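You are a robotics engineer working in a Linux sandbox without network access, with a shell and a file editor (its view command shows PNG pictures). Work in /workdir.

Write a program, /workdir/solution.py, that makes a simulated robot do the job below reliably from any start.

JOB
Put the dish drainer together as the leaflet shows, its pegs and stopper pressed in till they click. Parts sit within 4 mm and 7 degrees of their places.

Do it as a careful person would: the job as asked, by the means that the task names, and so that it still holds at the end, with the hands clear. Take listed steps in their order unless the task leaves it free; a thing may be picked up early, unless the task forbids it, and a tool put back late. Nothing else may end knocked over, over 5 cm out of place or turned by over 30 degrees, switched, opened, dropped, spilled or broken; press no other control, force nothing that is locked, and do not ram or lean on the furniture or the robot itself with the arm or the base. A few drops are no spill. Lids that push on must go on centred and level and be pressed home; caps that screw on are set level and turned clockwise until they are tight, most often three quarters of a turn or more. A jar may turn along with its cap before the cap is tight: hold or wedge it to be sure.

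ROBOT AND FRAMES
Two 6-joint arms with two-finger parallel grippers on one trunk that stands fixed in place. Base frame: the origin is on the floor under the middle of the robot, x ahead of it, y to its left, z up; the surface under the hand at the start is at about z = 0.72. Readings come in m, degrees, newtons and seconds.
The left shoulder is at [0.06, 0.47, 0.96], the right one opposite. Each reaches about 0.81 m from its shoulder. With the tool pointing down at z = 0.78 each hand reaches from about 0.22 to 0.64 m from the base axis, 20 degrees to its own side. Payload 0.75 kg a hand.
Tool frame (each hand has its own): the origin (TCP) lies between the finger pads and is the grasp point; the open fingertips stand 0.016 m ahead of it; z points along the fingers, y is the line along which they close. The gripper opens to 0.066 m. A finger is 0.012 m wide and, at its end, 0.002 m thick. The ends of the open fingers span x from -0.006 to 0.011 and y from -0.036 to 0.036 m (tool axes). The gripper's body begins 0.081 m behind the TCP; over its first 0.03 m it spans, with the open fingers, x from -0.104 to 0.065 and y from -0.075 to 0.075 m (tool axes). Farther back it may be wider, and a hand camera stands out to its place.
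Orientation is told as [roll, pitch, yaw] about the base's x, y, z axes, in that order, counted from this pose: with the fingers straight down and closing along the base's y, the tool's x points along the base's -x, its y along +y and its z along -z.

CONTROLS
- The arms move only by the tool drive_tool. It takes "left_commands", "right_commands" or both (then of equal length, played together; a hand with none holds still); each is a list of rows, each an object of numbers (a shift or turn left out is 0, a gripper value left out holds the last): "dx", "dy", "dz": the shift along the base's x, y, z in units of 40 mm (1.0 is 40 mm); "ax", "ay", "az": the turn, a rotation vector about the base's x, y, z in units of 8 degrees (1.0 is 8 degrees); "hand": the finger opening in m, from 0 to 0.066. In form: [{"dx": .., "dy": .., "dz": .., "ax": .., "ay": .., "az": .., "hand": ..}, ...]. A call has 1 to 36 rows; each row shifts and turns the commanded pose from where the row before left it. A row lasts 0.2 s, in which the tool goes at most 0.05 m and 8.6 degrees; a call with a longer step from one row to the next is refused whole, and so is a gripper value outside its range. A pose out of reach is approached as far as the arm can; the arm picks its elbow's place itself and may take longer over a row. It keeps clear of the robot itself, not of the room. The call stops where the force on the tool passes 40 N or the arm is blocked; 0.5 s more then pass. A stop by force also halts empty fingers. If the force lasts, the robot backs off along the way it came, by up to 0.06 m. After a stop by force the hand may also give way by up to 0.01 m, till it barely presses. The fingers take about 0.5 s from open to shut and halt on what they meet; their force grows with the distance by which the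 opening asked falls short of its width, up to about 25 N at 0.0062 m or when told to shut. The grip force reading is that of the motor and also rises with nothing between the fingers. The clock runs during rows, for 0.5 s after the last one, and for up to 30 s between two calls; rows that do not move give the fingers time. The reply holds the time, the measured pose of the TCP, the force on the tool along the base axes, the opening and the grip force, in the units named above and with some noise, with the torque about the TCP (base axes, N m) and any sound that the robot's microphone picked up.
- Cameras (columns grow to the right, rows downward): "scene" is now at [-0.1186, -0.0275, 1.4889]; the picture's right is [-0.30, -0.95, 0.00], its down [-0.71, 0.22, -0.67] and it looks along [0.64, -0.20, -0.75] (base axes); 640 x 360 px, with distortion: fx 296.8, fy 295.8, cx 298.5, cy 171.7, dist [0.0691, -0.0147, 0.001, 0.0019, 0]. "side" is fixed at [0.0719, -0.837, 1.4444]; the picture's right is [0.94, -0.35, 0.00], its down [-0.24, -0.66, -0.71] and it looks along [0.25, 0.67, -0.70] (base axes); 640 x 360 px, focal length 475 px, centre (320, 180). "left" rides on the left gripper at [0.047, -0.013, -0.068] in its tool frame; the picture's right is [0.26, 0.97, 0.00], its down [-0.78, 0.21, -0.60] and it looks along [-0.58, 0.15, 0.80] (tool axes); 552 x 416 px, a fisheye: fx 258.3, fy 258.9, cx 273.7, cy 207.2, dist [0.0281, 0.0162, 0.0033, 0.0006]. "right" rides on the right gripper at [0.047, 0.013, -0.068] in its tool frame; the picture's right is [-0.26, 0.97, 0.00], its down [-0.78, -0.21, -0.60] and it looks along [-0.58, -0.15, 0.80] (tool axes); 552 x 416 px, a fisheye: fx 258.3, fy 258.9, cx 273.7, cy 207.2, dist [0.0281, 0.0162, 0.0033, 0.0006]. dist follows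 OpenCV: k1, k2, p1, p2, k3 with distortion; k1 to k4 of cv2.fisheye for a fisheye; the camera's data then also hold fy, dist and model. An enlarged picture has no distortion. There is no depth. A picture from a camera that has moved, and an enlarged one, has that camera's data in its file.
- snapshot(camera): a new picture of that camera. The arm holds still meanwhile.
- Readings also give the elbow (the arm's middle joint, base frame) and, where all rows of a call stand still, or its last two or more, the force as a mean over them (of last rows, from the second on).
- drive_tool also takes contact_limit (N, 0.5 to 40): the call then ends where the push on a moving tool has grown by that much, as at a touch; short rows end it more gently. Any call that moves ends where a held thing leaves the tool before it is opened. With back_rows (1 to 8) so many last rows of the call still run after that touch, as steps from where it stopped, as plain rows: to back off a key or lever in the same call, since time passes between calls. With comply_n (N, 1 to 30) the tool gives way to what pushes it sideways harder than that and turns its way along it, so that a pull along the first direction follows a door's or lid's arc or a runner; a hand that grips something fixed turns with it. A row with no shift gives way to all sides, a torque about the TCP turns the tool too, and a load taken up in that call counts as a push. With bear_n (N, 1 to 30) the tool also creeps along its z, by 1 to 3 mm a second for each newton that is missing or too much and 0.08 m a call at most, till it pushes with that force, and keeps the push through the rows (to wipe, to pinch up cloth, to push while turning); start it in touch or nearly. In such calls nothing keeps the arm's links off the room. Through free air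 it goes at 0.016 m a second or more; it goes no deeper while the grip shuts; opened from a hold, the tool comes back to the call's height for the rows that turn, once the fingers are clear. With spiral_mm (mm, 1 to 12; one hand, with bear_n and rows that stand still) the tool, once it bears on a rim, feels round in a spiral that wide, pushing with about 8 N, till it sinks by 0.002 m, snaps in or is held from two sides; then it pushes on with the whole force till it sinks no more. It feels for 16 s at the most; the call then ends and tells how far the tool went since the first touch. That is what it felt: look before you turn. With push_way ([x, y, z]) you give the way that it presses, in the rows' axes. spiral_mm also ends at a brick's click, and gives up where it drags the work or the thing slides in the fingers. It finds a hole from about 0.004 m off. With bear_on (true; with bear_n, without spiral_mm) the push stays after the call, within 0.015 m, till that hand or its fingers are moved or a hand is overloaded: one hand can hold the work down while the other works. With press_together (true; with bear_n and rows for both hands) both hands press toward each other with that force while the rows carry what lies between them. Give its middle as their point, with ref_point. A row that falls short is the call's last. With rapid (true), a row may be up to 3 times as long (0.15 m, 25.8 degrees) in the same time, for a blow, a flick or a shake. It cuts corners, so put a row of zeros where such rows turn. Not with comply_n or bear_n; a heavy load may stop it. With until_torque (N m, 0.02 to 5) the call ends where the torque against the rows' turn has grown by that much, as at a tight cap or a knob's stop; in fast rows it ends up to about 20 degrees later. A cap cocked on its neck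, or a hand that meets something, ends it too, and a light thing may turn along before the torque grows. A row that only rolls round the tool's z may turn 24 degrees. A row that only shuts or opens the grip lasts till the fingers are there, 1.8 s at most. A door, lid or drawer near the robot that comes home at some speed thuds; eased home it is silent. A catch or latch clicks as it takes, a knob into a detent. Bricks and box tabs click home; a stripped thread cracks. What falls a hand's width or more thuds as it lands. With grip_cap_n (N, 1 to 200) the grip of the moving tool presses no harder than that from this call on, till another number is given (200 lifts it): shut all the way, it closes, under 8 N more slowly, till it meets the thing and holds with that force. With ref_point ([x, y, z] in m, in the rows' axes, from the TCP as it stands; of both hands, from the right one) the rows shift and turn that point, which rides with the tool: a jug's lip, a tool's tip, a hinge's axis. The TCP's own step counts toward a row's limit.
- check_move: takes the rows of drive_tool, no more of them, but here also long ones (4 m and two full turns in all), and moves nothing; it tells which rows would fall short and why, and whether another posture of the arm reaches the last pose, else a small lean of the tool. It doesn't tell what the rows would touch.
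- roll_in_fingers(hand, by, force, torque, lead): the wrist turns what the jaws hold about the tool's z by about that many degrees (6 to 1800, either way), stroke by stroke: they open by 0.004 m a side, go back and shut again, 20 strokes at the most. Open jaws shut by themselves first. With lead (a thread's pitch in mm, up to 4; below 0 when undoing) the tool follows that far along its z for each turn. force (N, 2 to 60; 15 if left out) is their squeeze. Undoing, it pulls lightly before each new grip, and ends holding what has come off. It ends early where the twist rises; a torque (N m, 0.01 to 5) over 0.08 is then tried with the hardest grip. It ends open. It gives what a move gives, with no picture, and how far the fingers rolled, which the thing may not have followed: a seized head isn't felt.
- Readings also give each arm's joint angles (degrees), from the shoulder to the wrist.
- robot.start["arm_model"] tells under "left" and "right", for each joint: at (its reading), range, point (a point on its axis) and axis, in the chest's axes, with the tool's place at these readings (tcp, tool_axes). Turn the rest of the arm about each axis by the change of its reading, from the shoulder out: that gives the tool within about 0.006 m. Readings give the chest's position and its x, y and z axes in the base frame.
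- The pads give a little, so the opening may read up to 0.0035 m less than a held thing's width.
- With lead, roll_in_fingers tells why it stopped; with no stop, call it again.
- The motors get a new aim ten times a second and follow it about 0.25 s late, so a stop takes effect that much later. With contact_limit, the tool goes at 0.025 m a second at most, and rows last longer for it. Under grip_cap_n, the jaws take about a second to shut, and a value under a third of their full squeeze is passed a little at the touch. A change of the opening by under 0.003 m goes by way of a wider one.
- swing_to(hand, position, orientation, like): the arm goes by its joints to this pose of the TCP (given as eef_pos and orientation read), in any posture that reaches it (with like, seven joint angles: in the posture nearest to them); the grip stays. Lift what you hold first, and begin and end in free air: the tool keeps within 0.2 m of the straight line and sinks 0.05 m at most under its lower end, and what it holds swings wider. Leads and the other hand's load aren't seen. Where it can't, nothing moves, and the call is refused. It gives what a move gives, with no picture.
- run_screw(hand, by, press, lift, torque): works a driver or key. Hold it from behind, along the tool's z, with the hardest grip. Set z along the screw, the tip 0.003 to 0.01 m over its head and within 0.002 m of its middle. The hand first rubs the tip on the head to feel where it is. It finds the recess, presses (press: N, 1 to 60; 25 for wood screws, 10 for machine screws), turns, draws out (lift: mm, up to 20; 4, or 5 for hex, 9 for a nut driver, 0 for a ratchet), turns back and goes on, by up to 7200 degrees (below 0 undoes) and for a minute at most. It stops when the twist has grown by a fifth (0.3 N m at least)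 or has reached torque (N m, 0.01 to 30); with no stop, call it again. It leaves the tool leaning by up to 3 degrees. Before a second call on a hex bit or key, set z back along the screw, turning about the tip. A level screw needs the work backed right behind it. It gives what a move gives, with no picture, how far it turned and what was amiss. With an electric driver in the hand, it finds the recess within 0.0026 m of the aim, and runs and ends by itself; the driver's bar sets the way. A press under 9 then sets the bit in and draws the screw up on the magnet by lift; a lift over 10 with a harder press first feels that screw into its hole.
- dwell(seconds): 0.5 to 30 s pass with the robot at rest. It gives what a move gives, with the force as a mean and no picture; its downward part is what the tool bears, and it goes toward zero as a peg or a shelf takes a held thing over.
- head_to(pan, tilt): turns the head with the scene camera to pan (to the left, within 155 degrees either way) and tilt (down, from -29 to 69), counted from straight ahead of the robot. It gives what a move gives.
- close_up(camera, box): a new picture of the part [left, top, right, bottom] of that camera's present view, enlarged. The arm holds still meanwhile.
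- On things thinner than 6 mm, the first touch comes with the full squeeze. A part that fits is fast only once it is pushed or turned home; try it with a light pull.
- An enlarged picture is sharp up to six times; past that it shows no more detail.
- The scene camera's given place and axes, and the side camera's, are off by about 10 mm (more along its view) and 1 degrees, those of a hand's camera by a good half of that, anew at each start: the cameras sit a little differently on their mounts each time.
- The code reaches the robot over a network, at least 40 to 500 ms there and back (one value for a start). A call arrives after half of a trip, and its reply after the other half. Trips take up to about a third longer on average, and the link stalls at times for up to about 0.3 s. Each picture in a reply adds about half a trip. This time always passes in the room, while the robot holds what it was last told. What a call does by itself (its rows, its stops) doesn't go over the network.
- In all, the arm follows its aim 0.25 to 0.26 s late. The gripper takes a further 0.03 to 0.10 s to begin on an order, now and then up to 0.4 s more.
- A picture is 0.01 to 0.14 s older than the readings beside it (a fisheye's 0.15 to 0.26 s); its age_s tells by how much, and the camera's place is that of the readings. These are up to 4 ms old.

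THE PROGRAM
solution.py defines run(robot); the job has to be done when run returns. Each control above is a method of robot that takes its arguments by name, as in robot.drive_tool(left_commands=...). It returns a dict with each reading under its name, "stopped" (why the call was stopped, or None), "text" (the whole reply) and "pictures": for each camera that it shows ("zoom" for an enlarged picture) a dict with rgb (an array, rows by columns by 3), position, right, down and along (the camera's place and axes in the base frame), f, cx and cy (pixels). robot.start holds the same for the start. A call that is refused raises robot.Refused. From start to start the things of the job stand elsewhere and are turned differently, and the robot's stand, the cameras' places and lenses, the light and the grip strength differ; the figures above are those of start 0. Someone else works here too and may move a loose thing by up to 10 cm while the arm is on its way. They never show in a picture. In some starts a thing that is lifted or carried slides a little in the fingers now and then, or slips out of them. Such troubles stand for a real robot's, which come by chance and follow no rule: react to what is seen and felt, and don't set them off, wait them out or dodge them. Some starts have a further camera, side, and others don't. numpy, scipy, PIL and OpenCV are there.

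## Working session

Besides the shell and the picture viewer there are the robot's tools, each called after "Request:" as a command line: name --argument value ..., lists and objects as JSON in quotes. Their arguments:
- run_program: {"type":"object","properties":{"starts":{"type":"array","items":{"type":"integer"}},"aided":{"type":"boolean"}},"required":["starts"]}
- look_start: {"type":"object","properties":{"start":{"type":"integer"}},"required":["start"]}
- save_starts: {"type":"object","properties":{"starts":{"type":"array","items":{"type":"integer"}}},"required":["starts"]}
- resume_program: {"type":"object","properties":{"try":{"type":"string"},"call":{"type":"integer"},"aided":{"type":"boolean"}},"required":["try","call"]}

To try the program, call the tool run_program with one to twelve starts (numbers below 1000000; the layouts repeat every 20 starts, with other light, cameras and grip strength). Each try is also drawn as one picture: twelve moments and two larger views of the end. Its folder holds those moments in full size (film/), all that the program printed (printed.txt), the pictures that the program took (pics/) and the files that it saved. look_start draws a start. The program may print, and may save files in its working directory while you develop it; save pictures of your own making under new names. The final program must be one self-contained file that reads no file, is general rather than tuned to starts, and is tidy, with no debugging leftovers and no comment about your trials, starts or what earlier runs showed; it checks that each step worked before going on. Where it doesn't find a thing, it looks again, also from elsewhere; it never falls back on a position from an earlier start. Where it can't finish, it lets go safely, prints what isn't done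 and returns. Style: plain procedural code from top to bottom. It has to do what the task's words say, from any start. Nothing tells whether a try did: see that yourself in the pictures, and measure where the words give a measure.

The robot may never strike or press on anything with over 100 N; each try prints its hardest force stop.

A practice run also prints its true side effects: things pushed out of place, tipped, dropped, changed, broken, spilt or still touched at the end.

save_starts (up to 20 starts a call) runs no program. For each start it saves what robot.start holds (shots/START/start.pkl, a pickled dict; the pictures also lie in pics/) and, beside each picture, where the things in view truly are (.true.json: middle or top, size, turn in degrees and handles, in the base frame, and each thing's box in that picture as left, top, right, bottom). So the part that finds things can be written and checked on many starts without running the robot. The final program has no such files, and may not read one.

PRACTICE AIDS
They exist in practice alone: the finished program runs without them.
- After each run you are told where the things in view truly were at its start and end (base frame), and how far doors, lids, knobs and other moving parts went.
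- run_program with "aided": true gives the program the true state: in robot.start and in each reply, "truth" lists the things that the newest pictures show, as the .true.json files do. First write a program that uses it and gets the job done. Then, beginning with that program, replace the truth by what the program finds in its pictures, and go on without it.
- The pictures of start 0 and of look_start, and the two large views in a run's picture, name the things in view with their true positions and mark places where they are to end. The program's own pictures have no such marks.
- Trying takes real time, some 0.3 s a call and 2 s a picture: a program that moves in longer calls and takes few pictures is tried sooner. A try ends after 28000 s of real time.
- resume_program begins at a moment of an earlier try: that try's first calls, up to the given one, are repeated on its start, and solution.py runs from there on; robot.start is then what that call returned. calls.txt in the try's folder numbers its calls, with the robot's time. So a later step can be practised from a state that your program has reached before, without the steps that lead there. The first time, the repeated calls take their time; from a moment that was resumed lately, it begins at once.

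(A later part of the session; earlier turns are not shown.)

Request:
run_program --starts '[1002,1003,1007,1008,1009,1010,1014,1018,1000,1005,1013,1016]'

```text
start 1002: the program ran to its end; ended at 1162 s after 609 calls; force stops 0; side effects: none; picture: runs/037_start1002/film.png
truly, at the start (base frame, m): bamboo rail middle [0.37, 0.105, 0.742], turned -87.0 degrees; bamboo rail middle [0.37, -0.165, 0.742], turned -92.0 degrees; plate hoop middle [0.452, 0.25, 0.779], turned -90.0 degrees; plate hoop middle [0.49, 0.25, 0.779], turned -90.0 degrees; plate hoop middle [0.528, 0.25, 0.779], turned -90.0 degrees; plate hoop middle [0.566, 0.25, 0.779], turned -90.0 degrees; plate hoop middle [0.604, 0.25, 0.779], turned -90.0 degrees; plate hoop middle [0.642, 0.25, 0.779], turned -90.0 degrees; cutlery cup middle [0.418, -0.363, 0.777], turned -149.0 degrees; cup divider middle [0.485, -0.275, 0.786], turned -90.0 degrees; glass peg middle [0.62, -0.375, 0.792], turned -90.0 degrees; glass peg middle [0.56, -0.375, 0.792], turned -90.0 degrees; glass peg middle [0.5, -0.375, 0.792], turned -90.0 degrees; drain stopper middle [0.675, -0.336, 0.736], turned -41.0 degrees; oak work board middle [0.495, -0.03, 0.735], turned -90.0 degrees; drainer base middle [0.535, -0.03, 0.742], turned -90.0 degrees
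truly, at the end (base frame, m): bamboo rail middle [0.456, 0.01, 0.747], turned -90.0 degrees; bamboo rail middle [0.556, 0.011, 0.747], turned -90.0 degrees; plate hoop middle [0.506, -0.077, 0.784], turned -180.0 degrees; plate hoop middle [0.507, -0.007, 0.784], turned 1.0 degrees; plate hoop middle [0.507, -0.038, 0.784], turned 0.0 degrees; plate hoop middle [0.506, 0.026, 0.784], turned 0.0 degrees; plate hoop middle [0.506, 0.059, 0.784], turned -180.0 degrees; plate hoop middle [0.506, 0.093, 0.784], turned -180.0 degrees; cutlery cup middle [0.572, -0.146, 0.782], turned -90.0 degrees; cup divider middle [0.572, -0.146, 0.795], turned 90.0 degrees; glass peg middle [0.612, -0.07, 0.797], turned -28.0 degrees; glass peg middle [0.612, 0.091, 0.797], turned 17.0 degrees; glass peg middle [0.612, 0.01, 0.797], turned -104.0 degrees; drain stopper middle [0.465, -0.146, 0.751], turned -49.0 degrees
The dish drainer is put together.

start 1003: the program ran to its end; ended at 1176 s after 651 calls; force stops 0; side effects: none; picture: runs/037_start1003/film.png
truly, at the start (base frame, m): bamboo rail middle [0.301, 0.187, 0.732], turned 90.0 degrees; bamboo rail middle [0.397, -0.328, 0.741], turned 118.0 degrees; plate hoop middle [0.452, 0.35, 0.779], turned -90.0 degrees; plate hoop middle [0.49, 0.35, 0.779], turned -90.0 degrees; plate hoop middle [0.528, 0.35, 0.779], turned -90.0 degrees; plate hoop middle [0.566, 0.35, 0.779], turned -90.0 degrees; plate hoop middle [0.604, 0.35, 0.779], turned -90.0 degrees; plate hoop middle [0.642, 0.35, 0.779], turned -90.0 degrees; cutlery cup middle [0.632, -0.371, 0.773], turned 48.0 degrees; cup divider middle [0.485, -0.175, 0.786], turned -90.0 degrees; glass peg middle [0.62, -0.275, 0.792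], turned -90.0 degrees; glass peg middle [0.56, -0.275, 0.792], turned -90.0 degrees; glass peg middle [0.5, -0.275, 0.792], turned -90.0 degrees; drain stopper middle [0.524, -0.229, 0.744], turned -12.0 degrees; oak work board middle [0.495, 0.07, 0.735], turned -90.0 degrees; drainer base middle [0.535, 0.07, 0.742], turned -90.0 degrees
truly, at the end (base frame, m): bamboo rail middle [0.457, 0.11, 0.747], turned 90.0 degrees; bamboo rail middle [0.557, 0.11, 0.747], turned 90.0 degrees; plate hoop middle [0.507, 0.09, 0.784], turned 0.0 degrees; plate hoop middle [0.507, 0.128, 0.784], turned 0.0 degrees; plate hoop middle [0.508, 0.024, 0.784], turned 1.0 degrees; plate hoop middle [0.507, 0.056, 0.784], turned 0.0 degrees; plate hoop middle [0.507, 0.159, 0.784], turned 0.0 degrees; plate hoop middle [0.507, 0.192, 0.784], turned -180.0 degrees; cutlery cup middle [0.572, -0.046, 0.782], turned 91.0 degrees; cup divider middle [0.572, -0.045, 0.795], turned -89.0 degrees; glass peg middle [0.613, 0.03, 0.798], turned -16.0 degrees; glass peg middle [0.614, 0.19, 0.797], turned 14.0 degrees; glass peg middle [0.614, 0.11, 0.798], turned 14.0 degrees; drain stopper middle [0.466, -0.046, 0.751], turned 153.0 degrees
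Trouble: the rail 2 is not where it was
The dish drainer is put together.

start 1007: the program ran to its end; ended at 1342 s after 632 calls; force stops 0; side effects: none; picture: runs/037_start1007/film.png
truly, at the start (base frame, m): bamboo rail middle [0.32, 0.055, 0.742], turned -87.0 degrees; bamboo rail middle [0.266, -0.241, 0.739], turned -101.0 degrees; plate hoop middle [0.402, 0.2, 0.779], turned -90.0 degrees; plate hoop middle [0.44, 0.2, 0.779], turned -90.0 degrees; plate hoop middle [0.478, 0.2, 0.779], turned -90.0 degrees; plate hoop middle [0.516, 0.2, 0.779], turned -90.0 degrees; plate hoop middle [0.554, 0.2, 0.779], turned -90.0 degrees; plate hoop middle [0.592, 0.2, 0.779], turned -90.0 degrees; cutlery cup middle [0.379, -0.453, 0.777], turned -155.0 degrees; cup divider middle [0.435, -0.325, 0.786], turned -90.0 degrees; glass peg middle [0.57, -0.425, 0.792], turned -90.0 degrees; glass peg middle [0.51, -0.425, 0.792], turned -90.0 degrees; glass peg middle [0.45, -0.425, 0.792], turned -90.0 degrees; drain stopper middle [0.246, -0.438, 0.732], turned -59.0 degrees; drainer base middle [0.485, -0.08, 0.742], turned -90.0 degrees; oak work board middle [0.445, -0.08, 0.735], turned -90.0 degrees
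truly, at the end (base frame, m): bamboo rail middle [0.407, -0.041, 0.747], turned -90.0 degrees; bamboo rail middle [0.507, -0.04, 0.747], turned 90.0 degrees; plate hoop middle [0.456, -0.127, 0.784], turned -180.0 degrees; plate hoop middle [0.457, -0.092, 0.784], turned -180.0 degrees; plate hoop middle [0.456, -0.024, 0.784], turned 0.0 degrees; plate hoop middle [0.456, -0.057, 0.784], turned 0.0 degrees; plate hoop middle [0.457, 0.013, 0.784], turned -180.0 degrees; plate hoop middle [0.456, 0.046, 0.784], turned -180.0 degrees; cutlery cup middle [0.521, -0.196, 0.782], turned -90.0 degrees; cup divider middle [0.522, -0.196, 0.795], turned -90.0 degrees; glass peg middle [0.563, -0.04, 0.797], turned -76.0 degrees; glass peg middle [0.562, 0.04, 0.797], turned -66.0 degrees; glass peg middle [0.563, -0.12, 0.797], turned -73.0 degrees; drain stopper middle [0.415, -0.196, 0.751], turned 102.0 degrees
The dish drainer is put together.

start 1008: the program ran to its end; ended at 917 s after 568 calls; force stops 0; side effects: none; picture: runs/037_start1008/film.png
truly, at the start (base frame, m): bamboo rail middle [0.318, -0.06, 0.742], turned 81.0 degrees; bamboo rail middle [0.392, -0.421, 0.732], turned -9.0 degrees; plate hoop middle [0.402, 0.3, 0.779], turned -90.0 degrees; plate hoop middle [0.44, 0.3, 0.779], turned -90.0 degrees; plate hoop middle [0.478, 0.3, 0.779], turned -90.0 degrees; plate hoop middle [0.516, 0.3, 0.779], turned -90.0 degrees; plate hoop middle [0.554, 0.3, 0.779], turned -90.0 degrees; plate hoop middle [0.592, 0.3, 0.779], turned -90.0 degrees; cutlery cup middle [0.339, -0.319, 0.777], turned 92.0 degrees; cup divider middle [0.435, -0.225, 0.786], turned -90.0 degrees; glass peg middle [0.57, -0.325, 0.792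], turned -90.0 degrees; glass peg middle [0.51, -0.325, 0.792], turned -90.0 degrees; glass peg middle [0.45, -0.325, 0.792], turned -90.0 degrees; drain stopper middle [0.556, -0.383, 0.737], turned -5.0 degrees; oak work board middle [0.445, 0.02, 0.735], turned -90.0 degrees; drainer base middle [0.485, 0.02, 0.742], turned -90.0 degrees
truly, at the end (base frame, m): bamboo rail middle [0.407, 0.06, 0.747], turned 90.0 degrees; bamboo rail middle [0.507, 0.06, 0.747], turned -90.0 degrees; plate hoop middle [0.457, 0.011, 0.784], turned 0.0 degrees; plate hoop middle [0.457, 0.041, 0.784], turned 0.0 degrees; plate hoop middle [0.456, 0.075, 0.784], turned 0.0 degrees; plate hoop middle [0.457, -0.025, 0.784], turned 0.0 degrees; plate hoop middle [0.456, 0.11, 0.784], turned 0.0 degrees; plate hoop middle [0.457, 0.143, 0.784], turned 0.0 degrees; cutlery cup middle [0.522, -0.097, 0.782], turned 90.0 degrees; cup divider middle [0.522, -0.097, 0.795], turned -89.0 degrees; glass peg middle [0.563, 0.06, 0.797], turned 6.0 degrees; glass peg middle [0.563, 0.14, 0.797], turned -13.0 degrees; glass peg middle [0.563, -0.02, 0.797], turned -32.0 degrees; drain stopper middle [0.415, -0.096, 0.751], turned 97.0 degrees
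The dish drainer is put together.

start 1009: the program ran to its end; ended at 1353 s after 658 calls; force stops 0; side effects: none; picture: runs/037_start1009/film.png
truly, at the start (base frame, m): bamboo rail middle [0.306, 0.162, 0.742], turned -114.0 degrees; bamboo rail middle [0.269, -0.087, 0.74], turned -102.0 degrees; plate hoop middle [0.402, 0.3, 0.779], turned -90.0 degrees; plate hoop middle [0.44, 0.3, 0.779], turned -90.0 degrees; plate hoop middle [0.478, 0.3, 0.779], turned -90.0 degrees; plate hoop middle [0.516, 0.3, 0.779], turned -90.0 degrees; plate hoop middle [0.554, 0.3, 0.779], turned -90.0 degrees; plate hoop middle [0.592, 0.3, 0.779], turned -90.0 degrees; cutlery cup middle [0.545, -0.215, 0.777], turned -90.0 degrees; cup divider middle [0.435, -0.225, 0.786], turned -90.0 degrees; glass peg middle [0.57, -0.325, 0.792], turned -90.0 degrees; glass peg middle [0.51, -0.325, 0.792], turned -90.0 degrees; glass peg middle [0.45, -0.325, 0.792], turned -90.0 degrees; drain stopper middle [0.355, -0.353, 0.744], turned -158.0 degrees; drainer base middle [0.485, 0.02, 0.742], turned -90.0 degrees; oak work board middle [0.445, 0.02, 0.735], turned -90.0 degrees
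truly, at the end (base frame, m): bamboo rail middle [0.507, 0.06, 0.747], turned 90.0 degrees; bamboo rail middle [0.269, -0.087, 0.74], turned -102.0 degrees; plate hoop middle [0.403, 0.3, 0.779], turned -90.0 degrees; plate hoop middle [0.441, 0.3, 0.779], turned -90.0 degrees; plate hoop middle [0.457, -0.435, 0.722], turned 0.0 degrees; plate hoop middle [0.517, 0.3, 0.779], turned -90.0 degrees; plate hoop middle [0.555, 0.3, 0.779], turned -90.0 degrees; plate hoop middle [0.593, 0.3, 0.779], turned -90.0 degrees; cutlery cup middle [0.545, -0.215, 0.777], turned -90.0 degrees; cup divider middle [0.435, -0.225, 0.786], turned -90.0 degrees; glass peg middle [0.57, -0.325, 0.792], turned -90.0 degrees; glass peg middle [0.51, -0.325, 0.792], turned -90.0 degrees; glass peg middle [0.45, -0.325, 0.792], turned -90.0 degrees; drain stopper middle [0.416, -0.096, 0.751], turned -99.0 degrees
Trouble: no rail is to be seen
Trouble: no hand can take the next part
Trouble: the left arm cannot reach there
Trouble: the left arm cannot reach there
Trouble: the hoop 4 does not sit well
Trouble: the right arm cannot reach there
Trouble: the right arm cannot reach there
Trouble: the right arm cannot reach there
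Trouble: the hoop 4 does not sit well
Trouble: the right arm cannot reach there
Trouble: the hoop 4 is not where it was
Not done: hoop 1, hoop 2, hoop 3, hoop 4, hoop 5, hoop 6, peg 2, peg 3, peg 1, cup 1, divider 1

start 1010: the program ran to its end; ended at 1229 s after 705 calls; force stops 0; side effects: none; picture: runs/037_start1010/film.png
truly, at the start (base frame, m): bamboo rail middle [0.344, 0.1, 0.742], turned 65.0 degrees; bamboo rail middle [0.342, -0.195, 0.742], turned 91.0 degrees; plate hoop middle [0.452, 0.3, 0.779], turned -90.0 degrees; plate hoop middle [0.49, 0.3, 0.779], turned -90.0 degrees; plate hoop middle [0.528, 0.3, 0.779], turned -90.0 degrees; plate hoop middle [0.566, 0.3, 0.779], turned -90.0 degrees; plate hoop middle [0.604, 0.3, 0.779], turned -90.0 degrees; plate hoop middle [0.642, 0.3, 0.779], turned -90.0 degrees; cutlery cup middle [0.523, -0.404, 0.773], turned 72.0 degrees; cup divider middle [0.485, -0.225, 0.786], turned -90.0 degrees; glass peg middle [0.62, -0.325, 0.792], turned -90.0 degrees; glass peg middle [0.56, -0.325, 0.792], turned -90.0 degrees; glass peg middle [0.5, -0.325, 0.792], turned -90.0 degrees; drain stopper middle [0.296, -0.337, 0.732], turned -108.0 degrees; oak work board middle [0.495, 0.02, 0.735], turned -90.0 degrees; drainer base middle [0.535, 0.02, 0.742], turned -90.0 degrees
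truly, at the end (base frame, m): bamboo rail middle [0.457, 0.06, 0.747], turned 90.0 degrees; bamboo rail middle [0.557, 0.06, 0.747], turned 90.0 degrees; plate hoop middle [0.507, 0.077, 0.784], turned 0.0 degrees; plate hoop middle [0.508, 0.043, 0.784], turned 0.0 degrees; plate hoop middle [0.507, -0.025, 0.784], turned 0.0 degrees; plate hoop middle [0.507, 0.007, 0.784], turned 0.0 degrees; plate hoop middle [0.508, 0.113, 0.784], turned 0.0 degrees; plate hoop middle [0.507, 0.143, 0.784], turned 0.0 degrees; cutlery cup middle [0.572, -0.096, 0.782], turned 90.0 degrees; cup divider middle [0.573, -0.096, 0.795], turned 90.0 degrees; glass peg middle [0.613, -0.02, 0.798], turned -31.0 degrees; glass peg middle [0.613, 0.141, 0.798], turned -5.0 degrees; glass peg middle [0.613, 0.061, 0.797], turned 117.0 degrees; drain stopper middle [0.466, -0.096, 0.751], turned 156.0 degrees
Trouble: the left arm was stopped: stopped in row 10 (left hand): the held thing left the tool; the commanded pose is now the measured one
Trouble: the divider 1 does not sit well
The dish drainer is put together.

start 1014: the program ran to its end; ended at 1227 s after 606 calls; force stops 0; side effects: none; picture: runs/037_start1014/film.png
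truly, at the start (base frame, m): bamboo rail middle [0.42, 0.105, 0.742], turned -87.0 degrees; bamboo rail middle [0.361, -0.274, 0.732], turned -93.0 degrees; plate hoop middle [0.502, 0.25, 0.779], turned -90.0 degrees; plate hoop middle [0.54, 0.25, 0.779], turned -90.0 degrees; plate hoop middle [0.578, 0.25, 0.779], turned -90.0 degrees; plate hoop middle [0.616, 0.25, 0.779], turned -90.0 degrees; plate hoop middle [0.654, 0.25, 0.779], turned -90.0 degrees; plate hoop middle [0.692, 0.25, 0.779], turned -90.0 degrees; cutlery cup middle [0.574, -0.473, 0.767], turned -125.0 degrees; cup divider middle [0.535, -0.275, 0.786], turned -90.0 degrees; glass peg middle [0.67, -0.375, 0.792], turned -90.0 degrees; glass peg middle [0.61, -0.375, 0.792], turned -90.0 degrees; glass peg middle [0.55, -0.375, 0.792], turned -90.0 degrees; drain stopper middle [0.495, -0.369, 0.744], turned -105.0 degrees; oak work board middle [0.545, -0.03, 0.735], turned -90.0 degrees; drainer base middle [0.585, -0.03, 0.742], turned -90.0 degrees
truly, at the end (base frame, m): bamboo rail middle [0.468, 0.027, 0.747], turned -89.0 degrees; bamboo rail middle [0.568, 0.028, 0.747], turned -89.0 degrees; plate hoop middle [0.519, -0.055, 0.784], turned -180.0 degrees; plate hoop middle [0.518, -0.023, 0.784], turned -179.0 degrees; plate hoop middle [0.519, 0.01, 0.784], turned -180.0 degrees; plate hoop middle [0.518, 0.044, 0.784], turned -180.0 degrees; plate hoop middle [0.518, 0.079, 0.784], turned -180.0 degrees; plate hoop middle [0.517, 0.112, 0.784], turned -180.0 degrees; cutlery cup middle [0.585, -0.128, 0.782], turned -89.0 degrees; cup divider middle [0.585, -0.127, 0.795], turned 91.0 degrees; glass peg middle [0.625, -0.051, 0.797], turned -104.0 degrees; glass peg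 middle [0.623, 0.109, 0.797], turned -3.0 degrees; glass peg middle [0.624, 0.029, 0.797], turned 4.0 degrees; drain stopper middle [0.478, -0.129, 0.751], turned -75.0 degrees
truly, parts that move: brown mailer right inner wall turns from 90 (shut) to 0 (open) degrees: 0 at the start, 0 to 0 on the way, 0 at the end
Trouble: the left arm cannot reach there
The dish drainer is put together.

start 1018: the program ran to its end; ended at 1016 s after 580 calls; force stops 0; side effects: none; picture: runs/037_start1018/film.png
truly, at the start (base frame, m): bamboo rail middle [0.331, 0.317, 0.742], turned -82.0 degrees; bamboo rail middle [0.32, -0.065, 0.742], turned -92.0 degrees; plate hoop middle [0.402, 0.35, 0.779], turned -90.0 degrees; plate hoop middle [0.44, 0.35, 0.779], turned -90.0 degrees; plate hoop middle [0.478, 0.35, 0.779], turned -90.0 degrees; plate hoop middle [0.516, 0.35, 0.779], turned -90.0 degrees; plate hoop middle [0.554, 0.35, 0.779], turned -90.0 degrees; plate hoop middle [0.592, 0.35, 0.779], turned -90.0 degrees; cutlery cup middle [0.389, -0.368, 0.773], turned 127.0 degrees; cup divider middle [0.435, -0.175, 0.786], turned -90.0 degrees; glass peg middle [0.57, -0.275, 0.792], turned -90.0 degrees; glass peg middle [0.51, -0.275, 0.792], turned -90.0 degrees; glass peg middle [0.45, -0.275, 0.792], turned -90.0 degrees; drain stopper middle [0.266, -0.027, 0.736], turned 29.0 degrees; oak work board middle [0.445, 0.07, 0.735], turned -90.0 degrees; drainer base middle [0.485, 0.07, 0.742], turned -90.0 degrees
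truly, at the end (base frame, m): bamboo rail middle [0.407, 0.11, 0.747], turned -90.0 degrees; bamboo rail middle [0.507, 0.11, 0.747], turned -90.0 degrees; plate hoop middle [0.458, 0.059, 0.784], turned 0.0 degrees; plate hoop middle [0.457, 0.095, 0.784], turned 0.0 degrees; plate hoop middle [0.457, 0.127, 0.784], turned 0.0 degrees; plate hoop middle [0.457, 0.023, 0.784], turned 0.0 degrees; plate hoop middle [0.457, 0.158, 0.784], turned 0.0 degrees; plate hoop middle [0.457, 0.194, 0.784], turned 0.0 degrees; cutlery cup middle [0.522, -0.046, 0.782], turned -90.0 degrees; cup divider middle [0.522, -0.045, 0.795], turned 90.0 degrees; glass peg middle [0.563, 0.19, 0.797], turned -29.0 degrees; glass peg middle [0.563, 0.029, 0.797], turned -32.0 degrees; glass peg middle [0.563, 0.11, 0.797], turned -117.0 degrees; drain stopper middle [0.415, -0.046, 0.751], turned 179.0 degrees
Trouble: the rail 1 has been moved
The dish drainer is put together.

start 1000: the program ran to its end; ended at 895 s after 542 calls; force stops 0; side effects: none; picture: runs/037_start1000/film.png
truly, at the start (base frame, m): bamboo rail middle [0.255, 0.155, 0.742], turned -96.0 degrees; bamboo rail middle [0.522, -0.369, 0.742], turned 4.0 degrees; plate hoop middle [0.352, 0.2, 0.779], turned -90.0 degrees; plate hoop middle [0.39, 0.2, 0.779], turned -90.0 degrees; plate hoop middle [0.428, 0.2, 0.779], turned -90.0 degrees; plate hoop middle [0.466, 0.2, 0.779], turned -90.0 degrees; plate hoop middle [0.504, 0.2, 0.779], turned -90.0 degrees; plate hoop middle [0.542, 0.2, 0.779], turned -90.0 degrees; cutlery cup middle [0.431, -0.511, 0.773], turned 48.0 degrees; cup divider middle [0.385, -0.325, 0.786], turned -90.0 degrees; glass peg middle [0.52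, -0.425, 0.792], turned -90.0 degrees; glass peg middle [0.46, -0.425, 0.792], turned -90.0 degrees; glass peg middle [0.4, -0.425, 0.792], turned -90.0 degrees; drain stopper middle [0.32, -0.511, 0.734], turned -139.0 degrees; drainer base middle [0.435, -0.08, 0.742], turned -90.0 degrees; oak work board middle [0.395, -0.08, 0.735], turned -90.0 degrees
truly, at the end (base frame, m): bamboo rail middle [0.457, -0.04, 0.747], turned -90.0 degrees; bamboo rail middle [0.357, -0.04, 0.747], turned -90.0 degrees; plate hoop middle [0.407, -0.123, 0.784], turned -180.0 degrees; plate hoop middle [0.407, -0.091, 0.784], turned -180.0 degrees; plate hoop middle [0.407, -0.023, 0.784], turned 0.0 degrees; plate hoop middle [0.407, -0.055, 0.784], turned 0.0 degrees; plate hoop middle [0.407, 0.011, 0.784], turned 0.0 degrees; plate hoop middle [0.407, 0.045, 0.784], turned 1.0 degrees; cutlery cup middle [0.472, -0.195, 0.782], turned 90.0 degrees; cup divider middle [0.472, -0.196, 0.795], turned -90.0 degrees; glass peg middle [0.513, -0.04, 0.797], turned -45.0 degrees; glass peg middle [0.513, 0.04, 0.797], turned -15.0 degrees; glass peg middle [0.513, -0.12, 0.798], turned -33.0 degrees; drain stopper middle [0.365, -0.196, 0.751], turned -94.0 degrees
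The dish drainer is put together.

start 1005: the program ran to its end; ended at 1150 s after 606 calls; force stops 0; side effects: none; picture: runs/037_start1005/film.png
truly, at the start (base frame, m): bamboo rail middle [0.346, 0.267, 0.742], turned 75.0 degrees; bamboo rail middle [0.37, -0.115, 0.742], turned -92.0 degrees; plate hoop middle [0.452, 0.3, 0.779], turned -90.0 degrees; plate hoop middle [0.49, 0.3, 0.779], turned -90.0 degrees; plate hoop middle [0.528, 0.3, 0.779], turned -90.0 degrees; plate hoop middle [0.566, 0.3, 0.779], turned -90.0 degrees; plate hoop middle [0.604, 0.3, 0.779], turned -90.0 degrees; plate hoop middle [0.642, 0.3, 0.779], turned -90.0 degrees; cutlery cup middle [0.561, -0.41, 0.773], turned 147.0 degrees; cup divider middle [0.485, -0.225, 0.786], turned -90.0 degrees; glass peg middle [0.62, -0.325, 0.792], turned -90.0 degrees; glass peg middle [0.56, -0.325, 0.792], turned -90.0 degrees; glass peg middle [0.5, -0.325, 0.792], turned -90.0 degrees; drain stopper middle [0.35, -0.289, 0.744], turned -29.0 degrees; oak work board middle [0.495, 0.02, 0.735], turned -90.0 degrees; drainer base middle [0.535, 0.02, 0.742], turned -90.0 degrees
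truly, at the end (base frame, m): bamboo rail middle [0.457, 0.06, 0.747], turned 90.0 degrees; bamboo rail middle [0.557, 0.06, 0.747], turned -90.0 degrees; plate hoop middle [0.508, 0.111, 0.784], turned 0.0 degrees; plate hoop middle [0.508, 0.045, 0.784], turned 0.0 degrees; plate hoop middle [0.508, -0.028, 0.784], turned 0.0 degrees; plate hoop middle [0.507, 0.006, 0.784], turned 0.0 degrees; plate hoop middle [0.507, 0.077, 0.784], turned 0.0 degrees; plate hoop middle [0.507, 0.144, 0.784], turned 0.0 degrees; cutlery cup middle [0.571, -0.097, 0.782], turned 90.0 degrees; cup divider middle [0.572, -0.097, 0.795], turned 90.0 degrees; glass peg middle [0.613, -0.02, 0.797], turned -104.0 degrees; glass peg middle [0.613, 0.14, 0.797], turned -3.0 degrees; glass peg middle [0.613, 0.06, 0.797], turned -119.0 degrees; drain stopper middle [0.465, -0.096, 0.751], turned -13.0 degrees
The dish drainer is put together.

start 1013: the program ran to its end; ended at 1077 s after 563 calls; force stops 0; side effects: none; picture: runs/037_start1013/film.png
truly, at the start (base frame, m): bamboo rail middle [0.284, 0.185, 0.742], turned 72.0 degrees; bamboo rail middle [0.282, -0.123, 0.742], turned 85.0 degrees; plate hoop middle [0.402, 0.3, 0.779], turned -90.0 degrees; plate hoop middle [0.44, 0.3, 0.779], turned -90.0 degrees; plate hoop middle [0.478, 0.3, 0.779], turned -90.0 degrees; plate hoop middle [0.516, 0.3, 0.779], turned -90.0 degrees; plate hoop middle [0.554, 0.3, 0.779], turned -90.0 degrees; plate hoop middle [0.592, 0.3, 0.779], turned -90.0 degrees; cutlery cup middle [0.647, -0.282, 0.767], turned 2.0 degrees; cup divider middle [0.435, -0.225, 0.786], turned -90.0 degrees; glass peg middle [0.57, -0.325, 0.792], turned -90.0 degrees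; glass peg middle [0.51, -0.325, 0.792], turned -90.0 degrees; glass peg middle [0.45, -0.325, 0.792], turned -90.0 degrees; drain stopper middle [0.293, -0.338, 0.744], turned -73.0 degrees; oak work board middle [0.445, 0.02, 0.735], turned -90.0 degrees; drainer base middle [0.485, 0.02, 0.742], turned -90.0 degrees
truly, at the end (base frame, m): bamboo rail middle [0.407, 0.06, 0.747], turned 90.0 degrees; bamboo rail middle [0.507, 0.061, 0.747], turned 90.0 degrees; plate hoop middle [0.456, 0.007, 0.784], turned 0.0 degrees; plate hoop middle [0.457, 0.041, 0.784], turned 0.0 degrees; plate hoop middle [0.457, -0.025, 0.784], turned 0.0 degrees; plate hoop middle [0.457, 0.075, 0.784], turned 0.0 degrees; plate hoop middle [0.457, 0.11, 0.784], turned 0.0 degrees; plate hoop middle [0.456, 0.146, 0.784], turned 1.0 degrees; cutlery cup middle [0.522, -0.096, 0.782], turned -90.0 degrees; cup divider middle [0.522, -0.096, 0.795], turned -90.0 degrees; glass peg middle [0.563, 0.06, 0.797], turned 29.0 degrees; glass peg middle [0.563, 0.14, 0.798], turned -61.0 degrees; glass peg middle [0.564, -0.02, 0.797], turned -103.0 degrees; drain stopper middle [0.415, -0.096, 0.751], turned -72.0 degrees
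The dish drainer is put together.

start 1016: the program ran to its end; ended at 1225 s after 583 calls; force stops 1, the hardest at 47 N; side effects: none; picture: runs/037_start1016/film.png
truly, at the start (base frame, m): bamboo rail middle [0.244, 0.279, 0.742], turned 91.0 degrees; bamboo rail middle [0.27, -0.065, 0.742], turned -92.0 degrees; plate hoop middle [0.352, 0.35, 0.779], turned -90.0 degrees; plate hoop middle [0.39, 0.35, 0.779], turned -90.0 degrees; plate hoop middle [0.428, 0.35, 0.779], turned -90.0 degrees; plate hoop middle [0.466, 0.35, 0.779], turned -90.0 degrees; plate hoop middle [0.504, 0.35, 0.779], turned -90.0 degrees; plate hoop middle [0.542, 0.35, 0.779], turned -90.0 degrees; cutlery cup middle [0.421, -0.369, 0.772], turned -65.0 degrees; cup divider middle [0.385, -0.175, 0.786], turned -90.0 degrees; glass peg middle [0.52, -0.275, 0.792], turned -90.0 degrees; glass peg middle [0.46, -0.275, 0.792], turned -90.0 degrees; glass peg middle [0.4, -0.275, 0.792], turned -90.0 degrees; drain stopper middle [0.29, -0.333, 0.737], turned 95.0 degrees; oak work board middle [0.395, 0.07, 0.735], turned -90.0 degrees; drainer base middle [0.435, 0.07, 0.742], turned -90.0 degrees
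truly, at the end (base frame, m): bamboo rail middle [0.458, 0.11, 0.747], turned 90.0 degrees; bamboo rail middle [0.358, 0.11, 0.747], turned -90.0 degrees; plate hoop middle [0.408, 0.023, 0.784], turned 0.0 degrees; plate hoop middle [0.408, 0.058, 0.784], turned 0.0 degrees; plate hoop middle [0.407, 0.091, 0.784], turned 0.0 degrees; plate hoop middle [0.407, 0.129, 0.784], turned 0.0 degrees; plate hoop middle [0.408, 0.163, 0.784], turned 0.0 degrees; plate hoop middle [0.408, 0.194, 0.784], turned 0.0 degrees; cutlery cup middle [0.472, -0.045, 0.782], turned 90.0 degrees; cup divider middle [0.473, -0.045, 0.795], turned -90.0 degrees; glass peg middle [0.513, 0.11, 0.797], turned -108.0 degrees; glass peg middle [0.514, 0.03, 0.797], turned -31.0 degrees; glass peg middle [0.513, 0.19, 0.797], turned 73.0 degrees; drain stopper middle [0.366, -0.046, 0.751], turned 142.0 degrees
Trouble: the right arm was stopped: stopped in row 28 (right hand): the force on the tool passed its limit at 47 N (the readings are from after the stop); the commanded pose is now the measured one
The dish drainer is put together.
```

View /workdir/runs/037_start1009/film.png

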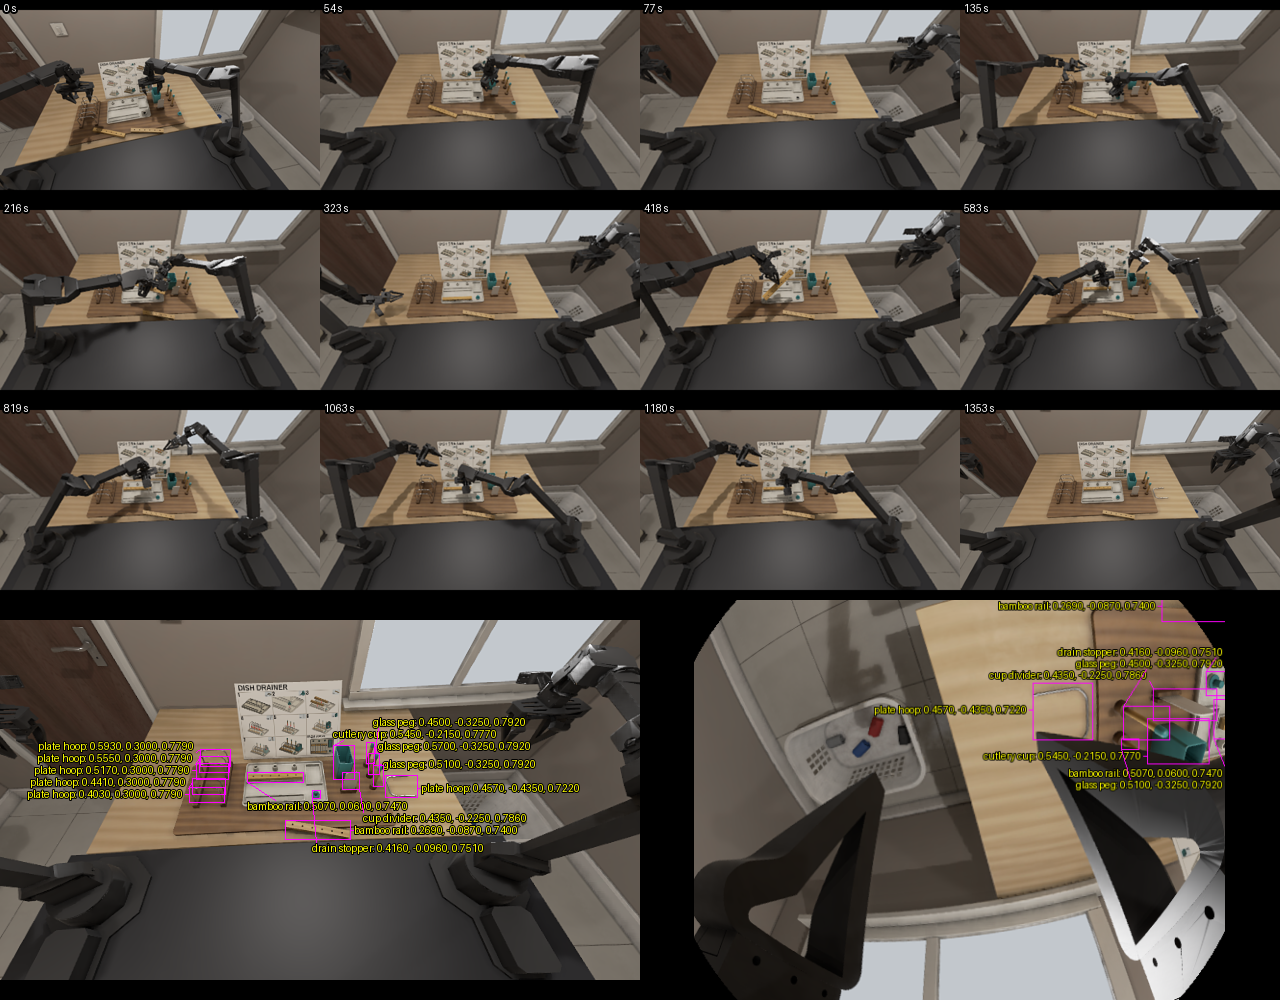

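```bash
cd /workdir && sed -n 1075,1320p solution.py
```

```text
def kind_of(name):
    return PARTS[name]['kind']


def corners(name, margin=0.0):
    """The corners of a box round a part."""
    body = SHAPES[kind_of(name)]
    return apply(place(name), box(body['middle'], np.ptp(body['points'], axis=0) + 2 * margin))


def part_spread(kind, T, shift, turn, point=None):
    """Doubt about a part's pose T, which turns about a point of the part.

    A round part's spin doesn't matter, and the tray stays flat on the board."""
    shifts = np.broadcast_to(shift, 3) * [1, 1, kind != 'tray']
    turns = np.broadcast_to(turn, 3) * ([0, 0, .3] if kind == 'tray' else [1, 1, kind not in ROUND])
    lever = SHAPES[kind]['middle'] if point is None else point
    return np.kron(np.eye(2), T[:3, :3]) @ pose_spread(shifts, turns, lever)


def doubt_part(name, shift, turn):
    """A part may have moved; if it is held, it turns about the finger pads."""
    pads = apply(inv(VALUES[name]), EZ * 8 * MM) if holder_of(name) else None
    doubt(name, part_spread(kind_of(name), VALUES[name], shift, turn, pads))


def resting_poses(kind, tilt, step):
    """A part at rest over the origin, turned by steps that move its ends about so far."""
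    body, R = SHAPES[kind], rot(np.multiply([*tilt, 0], DEG))
    points, middle = body['points'] @ R.T, R @ body['middle']
    span = 2 * np.pi if any(tilt) else 0 if kind in ROUND else np.pi
    n = int(span * np.linalg.norm((points - middle)[:, :2], axis=1).max() / step) + 1
    return [turned(EZ * span * k / n) @ pose(-np.r_[middle[:2], points[:, 2].min()], R) for k in range(n)]


def with_holder(kind, T, body=None):
    """A part's body, and the holder without which it could not stand up."""
    return [(body or SHAPES[kind], T)] + ([(HOLDERS[kind], T)] if kind in HOLDERS and T[2, 2] > .95 else [])


def shows_teal(pic, camera, spot):
    uv = project(pic, apply(inv(camera), box(spot + [0, 0, .06], (.14, .14, .12))))
    (left, top), (right, bottom) = (np.clip(v, 0, 1e4).astype(int) for v in (uv.min(0), uv.max(0)))
    return (hues(smoothed(pic)[top:bottom:2, left:right:2])[1] > .12).sum() > 10


def likely_poses(pic, kind, body, poses, spots, shrink):
    """The best shifts of these poses in a square round each spot, by their match of edges, best first."""
    camera, found = world()[0][pic['camera']], []
    n = 160 // shrink + 1
    steps = np.stack(np.meshgrid(*[np.linspace(-.07, .07, n)] * 2), -1).reshape(-1, 2)
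    motions = view_motions(lambda x: ([camera], [(None, pose([*x, 0]))]), 2, [0])
    for spot in spots:
        if kind in TEAL_PARTS and not shows_teal(pic, camera, spot):
            continue
        for T in poses:
            terms = edge_terms([pic], [camera], with_holder(kind, shifted(T, spot), body), motions, 50)
            if terms and len(terms[0]['uv']) >= 25:
                score = (map_scores(terms[0], steps, shrink) / len(terms[0]['uv'])).reshape(n, n)
                score -= .7 * cv2.blur(score, (n // 3, n // 3))
                peaks = np.flatnonzero(score == cv2.dilate(score, np.ones((5, 5))))
                found += [(score.flat[k], T, spot + [*steps[k], 0]) for k in peaks[np.argsort(-score.flat[peaks])[:4]]]
    return (shifted(T, d) for _, T, d in sorted(found, key=lambda row: -row[0]))


def over_tray(points):
    return (abs(apply(inv(VALUES['tray']), points)[:, :2]) < [.11, .16]).all(1).any()


def inner_points(kind):
    cloud, middle = thinned(SHAPES[kind]['cloud'], 150), SHAPES[kind]['middle']
    return cloud if kind == 'hoop' else cloud * .8 + middle * .2


def overlaps(kind, T, bodies, share=.15):
    cloud = apply(T, inner_points(kind))
    return any((clearance(body, apply(inv(U), cloud)) < 0).mean() > share for body, U in bodies if body is not BOARD)


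def lowered(kind, T, eye):
    """The pose moved along the line of sight till the part rests on the ground or, if fallen, on what lies there."""
    body = SHAPES[kind]
    middle = apply(T, body['middle'])
    poses = [shifted(T, (middle - eye) * height / (middle - eye)[2]) for height in np.arange(TABLE, .04, MM)]
    low = next((k for k, U in enumerate(poses) if ground_gap(apply(U, body['cloud'])) > -.7 * MM), 0)
    near = [(other, U) for other, U in world()[1].values()
            if T[2, 2] < .95 and np.linalg.norm(apply(U, other['middle']) - middle) < other['radius'] + body['radius']]
    return next((U for U in poses[low::3] if not overlaps(kind, U, near, .05)), poses[low])


def count_near(kind, T, poses):
    """How many of these poses look nearly the same as T."""
    body = SHAPES[kind]
    points = box(body['middle'], (0, 0, .06) if kind in ROUND else .06)
    both = apply(T, points), apply(T @ turned(EZ * np.pi), points)
    return sum(min(np.linalg.norm(p - apply(U, points), axis=1).max() for p in both) < 12 * MM for U in poses)


def hues_at(pic, uv):
    return hues(cv2.remap(smoothed(pic), uv[None].astype(np.float32), None, cv2.INTER_LINEAR)[0])


def colour_share(pic, camera, kind, T, others):
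    """The share of a part's visible surface that has the colour of its kind."""
    points = apply(T, surface([box((0, 0, 116 * MM), 7 * MM)], 2 * MM) if kind == 'peg' else inner_points(kind))
    points = points[in_picture(pic, project(pic, apply(inv(camera), points)))]
    for other, U in others:
        points = points[~blocked(other, apply(inv(U), camera[:3, 3]), apply(inv(U), points), .98, 0)]
    if len(points) < 15:
        return 0
    total, teal, yellow = hues_at(pic, project(pic, apply(inv(camera), points)))
    yellow, even = yellow - STATE['white'], abs(total / np.median(total) - 1) < .15
    return np.mean(dict(hoop=1, divider=even & (teal < .08) & (yellow < .22), rail=yellow > .07).get(kind, teal > .08))


def closed_share(pic, camera, T):
    """How smooth a cup looks round the middle of its upper side: its walls are smooth, and its mouth is not."""
    body = SHAPES['cup']
    ring = circle(21 * MM, apply(T, body['points'])[:, 2].max(), apply(T, body['middle'])[:2], 60)
    brightness = hues_at(pic, project(pic, apply(inv(camera), ring)))[0]
    return np.mean(abs(np.diff(np.log(brightness))) < .03)


def contrast_share(camera, kind, T, term):
    """How well what shows in and round an outline tells this kind of part from others."""
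    marked = is_mark(term['rows'])
    inside, outside = (hues_at(term['pic'], term['uv'] + d * term['normal']) for d in (2, -3))
    if kind == 'hoop':
        level = abs(term['rows'][:, 3:6] @ T[2, :3]) < .6
        apart = inside[0] < .9 * outside[0] if over_tray(T[None, :3, 3]) else inside[2] < outside[2] - .025
        facing = abs(unit(T[:3, 3] - camera[:3, 3]) @ T[:3, 1])
        return apart[level].sum() / max(level.sum(), 1) * min(1, facing / .3)
    if kind == 'divider' and T[2, 2] > .95:
        feet = [apply(inv(camera) @ T, np.linspace([x, -20, 8], [x, 20, 8], 9) * MM) for x in (-10, 10)]
        darkest = np.min([hues_at(term['pic'], project(term['pic'], foot))[0] for foot in feet], 0)
        return term['good'].mean() * (1 + (darkest < .7 * np.median(inside[0])).mean()) / 2
    if kind == 'rail':
        return term['good'][marked].mean() if marked.sum() > 12 else .5
    teal = term['kind'] == TEAL
    fitting = outside[1][teal] < .08 if kind in ('cup', 'stopper') else term['good'][~teal]
    share = fitting.sum() / max(len(fitting), 1)
    if kind == 'cup' and T[2, 2] < .8:
        return share * closed_share(term['pic'], camera, T)
    return share ** (.5 if kind == 'peg' and T[2, 2] < .95 else 1)


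def tried_pose(pic, kind, T):
    """How well a part fits the picture near this pose, and its fitted pose; no merit at all where it can't be."""
    cameras, bodies = world()
    camera, own, others = cameras[pic['camera']], with_holder(kind, T), list(bodies.values())
    below = apply(T, SHAPES[kind]['middle']) * [1, 1, 0] + [0, 0, 2 * TABLE]
    if (len(own) > 1 and (over_tray(apply(T, own[1][0]['points'])) or T[2, 3] < TABLE / 2)
            or clearance(GROUND, below[None])[0] > 0 or colour_share(pic, camera, kind, T, own[1:] + others) < .45
            or overlaps(kind, T, others) or len(visible_samples(pic, camera, own + others, 0, 100)) < 35):
        return 0, T
    root = part_spread(kind, T, 4, (1, 1, 4) if len(own) > 1 else 7 if T[2, 2] > .95 else 10)
    root[2] *= .1 if len(own) > 1 else .5
    result = fit([pic], lambda x: ([camera], with_holder(kind, nudged(T, x), DETAILED.get(kind)) + others), root, [0])
    if not result['terms']:
        return 0, T
    T = nudged(T, result['x'])
    if overlaps(kind, T, others) or count_near(kind, T, [U for body, U in others if body is SHAPES[kind]]):
        return 0, T
    colours = colour_share(pic, camera, kind, T, with_holder(kind, T)[1:] + others)
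    edges = result['share'][0] * min(1, result['good'][0] / 40)
    return np.sqrt(edges * colours * contrast_share(camera, kind, T, result['terms'][0])) + .01, T


def missing(*kinds):
    return [name for name, part in PARTS.items() if part['kind'] in kinds and not part['known']]


def loose_parts(*kinds):
    return [name for name, part in PARTS.items()
            if part['kind'] in kinds and part['known'] and not part['seat'] and not holder_of(name)]


def forget(name):
    PARTS[name].update(known=False, seat=None)
    STATE['surveyed'] = False


def refute(name):
    """Forgets a part that has turned out not to be as it was believed."""
    REFUTED[kind_of(name)].append(place(name))
    forget(name)


def note_part(name, T, pic):
    """From one side only, a loose part's distance is less sure than its direction."""
    kind = kind_of(name)
    upright = len(with_holder(kind, T)) > 1
    depth = 3 if upright else 12 if kind in HOLDERS else 7
    ray = np.r_[unit(T[:3, 3] - world()[0][pic['camera']][:3, 3]), 0, 0, 0] * depth * MM
    shift = 2 if pic['camera'] == 'scene' else 5
    believe(name, T, np.c_[part_spread(kind, T, shift, 1.2 if upright else 3.5), ray])
    PARTS[name].update(known=True, seat=None)
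    if upright and not count_near(kind, T, [U for body, U in FIXTURES if body is HOLDERS[kind]]):
        FIXTURES.append((HOLDERS[kind], pose(T[:3, 3] * [1, 1, 0], turn_between(T[:3, 2], EZ) @ T[:3, :3])))


def note_if_likely(pic, kind, T, least):
    """Notes a part near this pose if it ranks high enough.

    A pose ranks lower where a closer look has refuted it, and far from where the part was last seen."""
    merit, T = tried_pose(pic, kind, T)
    away = min((np.linalg.norm((VALUES[name] - T)[:2, 3]) for name in missing(kind) if name in VALUES), default=0)
    rank = merit - .12 * count_near(kind, T, REFUTED[kind]) - .25 * max(0, away - .12)
    if merit > max(.48, .63 - .05 * STATE['searches']) and rank > least:
        note_part(missing(kind)[0], T, pic)
    return rank, T


def search_for(pic, kind, tilts, spots):
    """Looks round these spots for missing parts of one kind. Notes clear matches, and gives the others."""
    shrink, eye, doubtful, tried = COARSENESS[kind], world()[0][pic['camera']][:3, 3], [], []
    for body, tilt in product(SOUGHT[kind], tilts):
        enough = len(doubtful) + 12 + 2 * len(missing(kind))
        poses = resting_poses(kind, tilt, 1.5 * shrink * MM) if missing(kind) else []
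        for T in islice(likely_poses(pic, kind, body, poses, spots, shrink), 400):
            if not missing(kind) or len(doubtful) >= enough:
                break
            T = lowered(kind, T, eye)
            if not any(np.linalg.norm(difference(T, U) * [1, 1, 1, .05, .05, .05]) < 8 * MM for U in tried):
                rank, U = note_if_likely(pic, kind, T, .95 if kind == 'stopper' else .86)
                if rank > 0:
                    tried += [T, U]
                    doubtful.append((rank, kind, U))
    return doubtful


def find_parts(pic, spots, fallen):
    """Tall parts first, as they may hide low ones. Doubtful matches are tried again once the clear ones are known."""
    def tilts(kind):
        return RESTS[kind] + LEANS[kind] * bool(STATE['searches']) if fallen or kind == 'stopper' else RESTS[kind][:1]

    for kinds in ('peg', 'divider', 'cup', 'hoop'), ('rail',), ('stopper',):
        doubtful = [row for kind in kinds for row in search_for(pic, kind, tilts(kind), spots)]
        for least in (.8, .72, .45):
            for rank, kind, T in sorted(doubtful, key=lambda row: -row[0]):
                if missing(kind) and rank > .4:
                    note_if_likely(pic, kind, T, least)
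```

Request:
save_starts --starts '[1009,1016]'

```text
shots/1009: start.pkl, pics/000_scene.true.json, pics/000_right.true.json, pics/000_left.true.json, pics/000_side.true.json
shots/1016: start.pkl, pics/000_scene.true.json, pics/000_right.true.json, pics/000_left.true.json, pics/000_side.true.json
```

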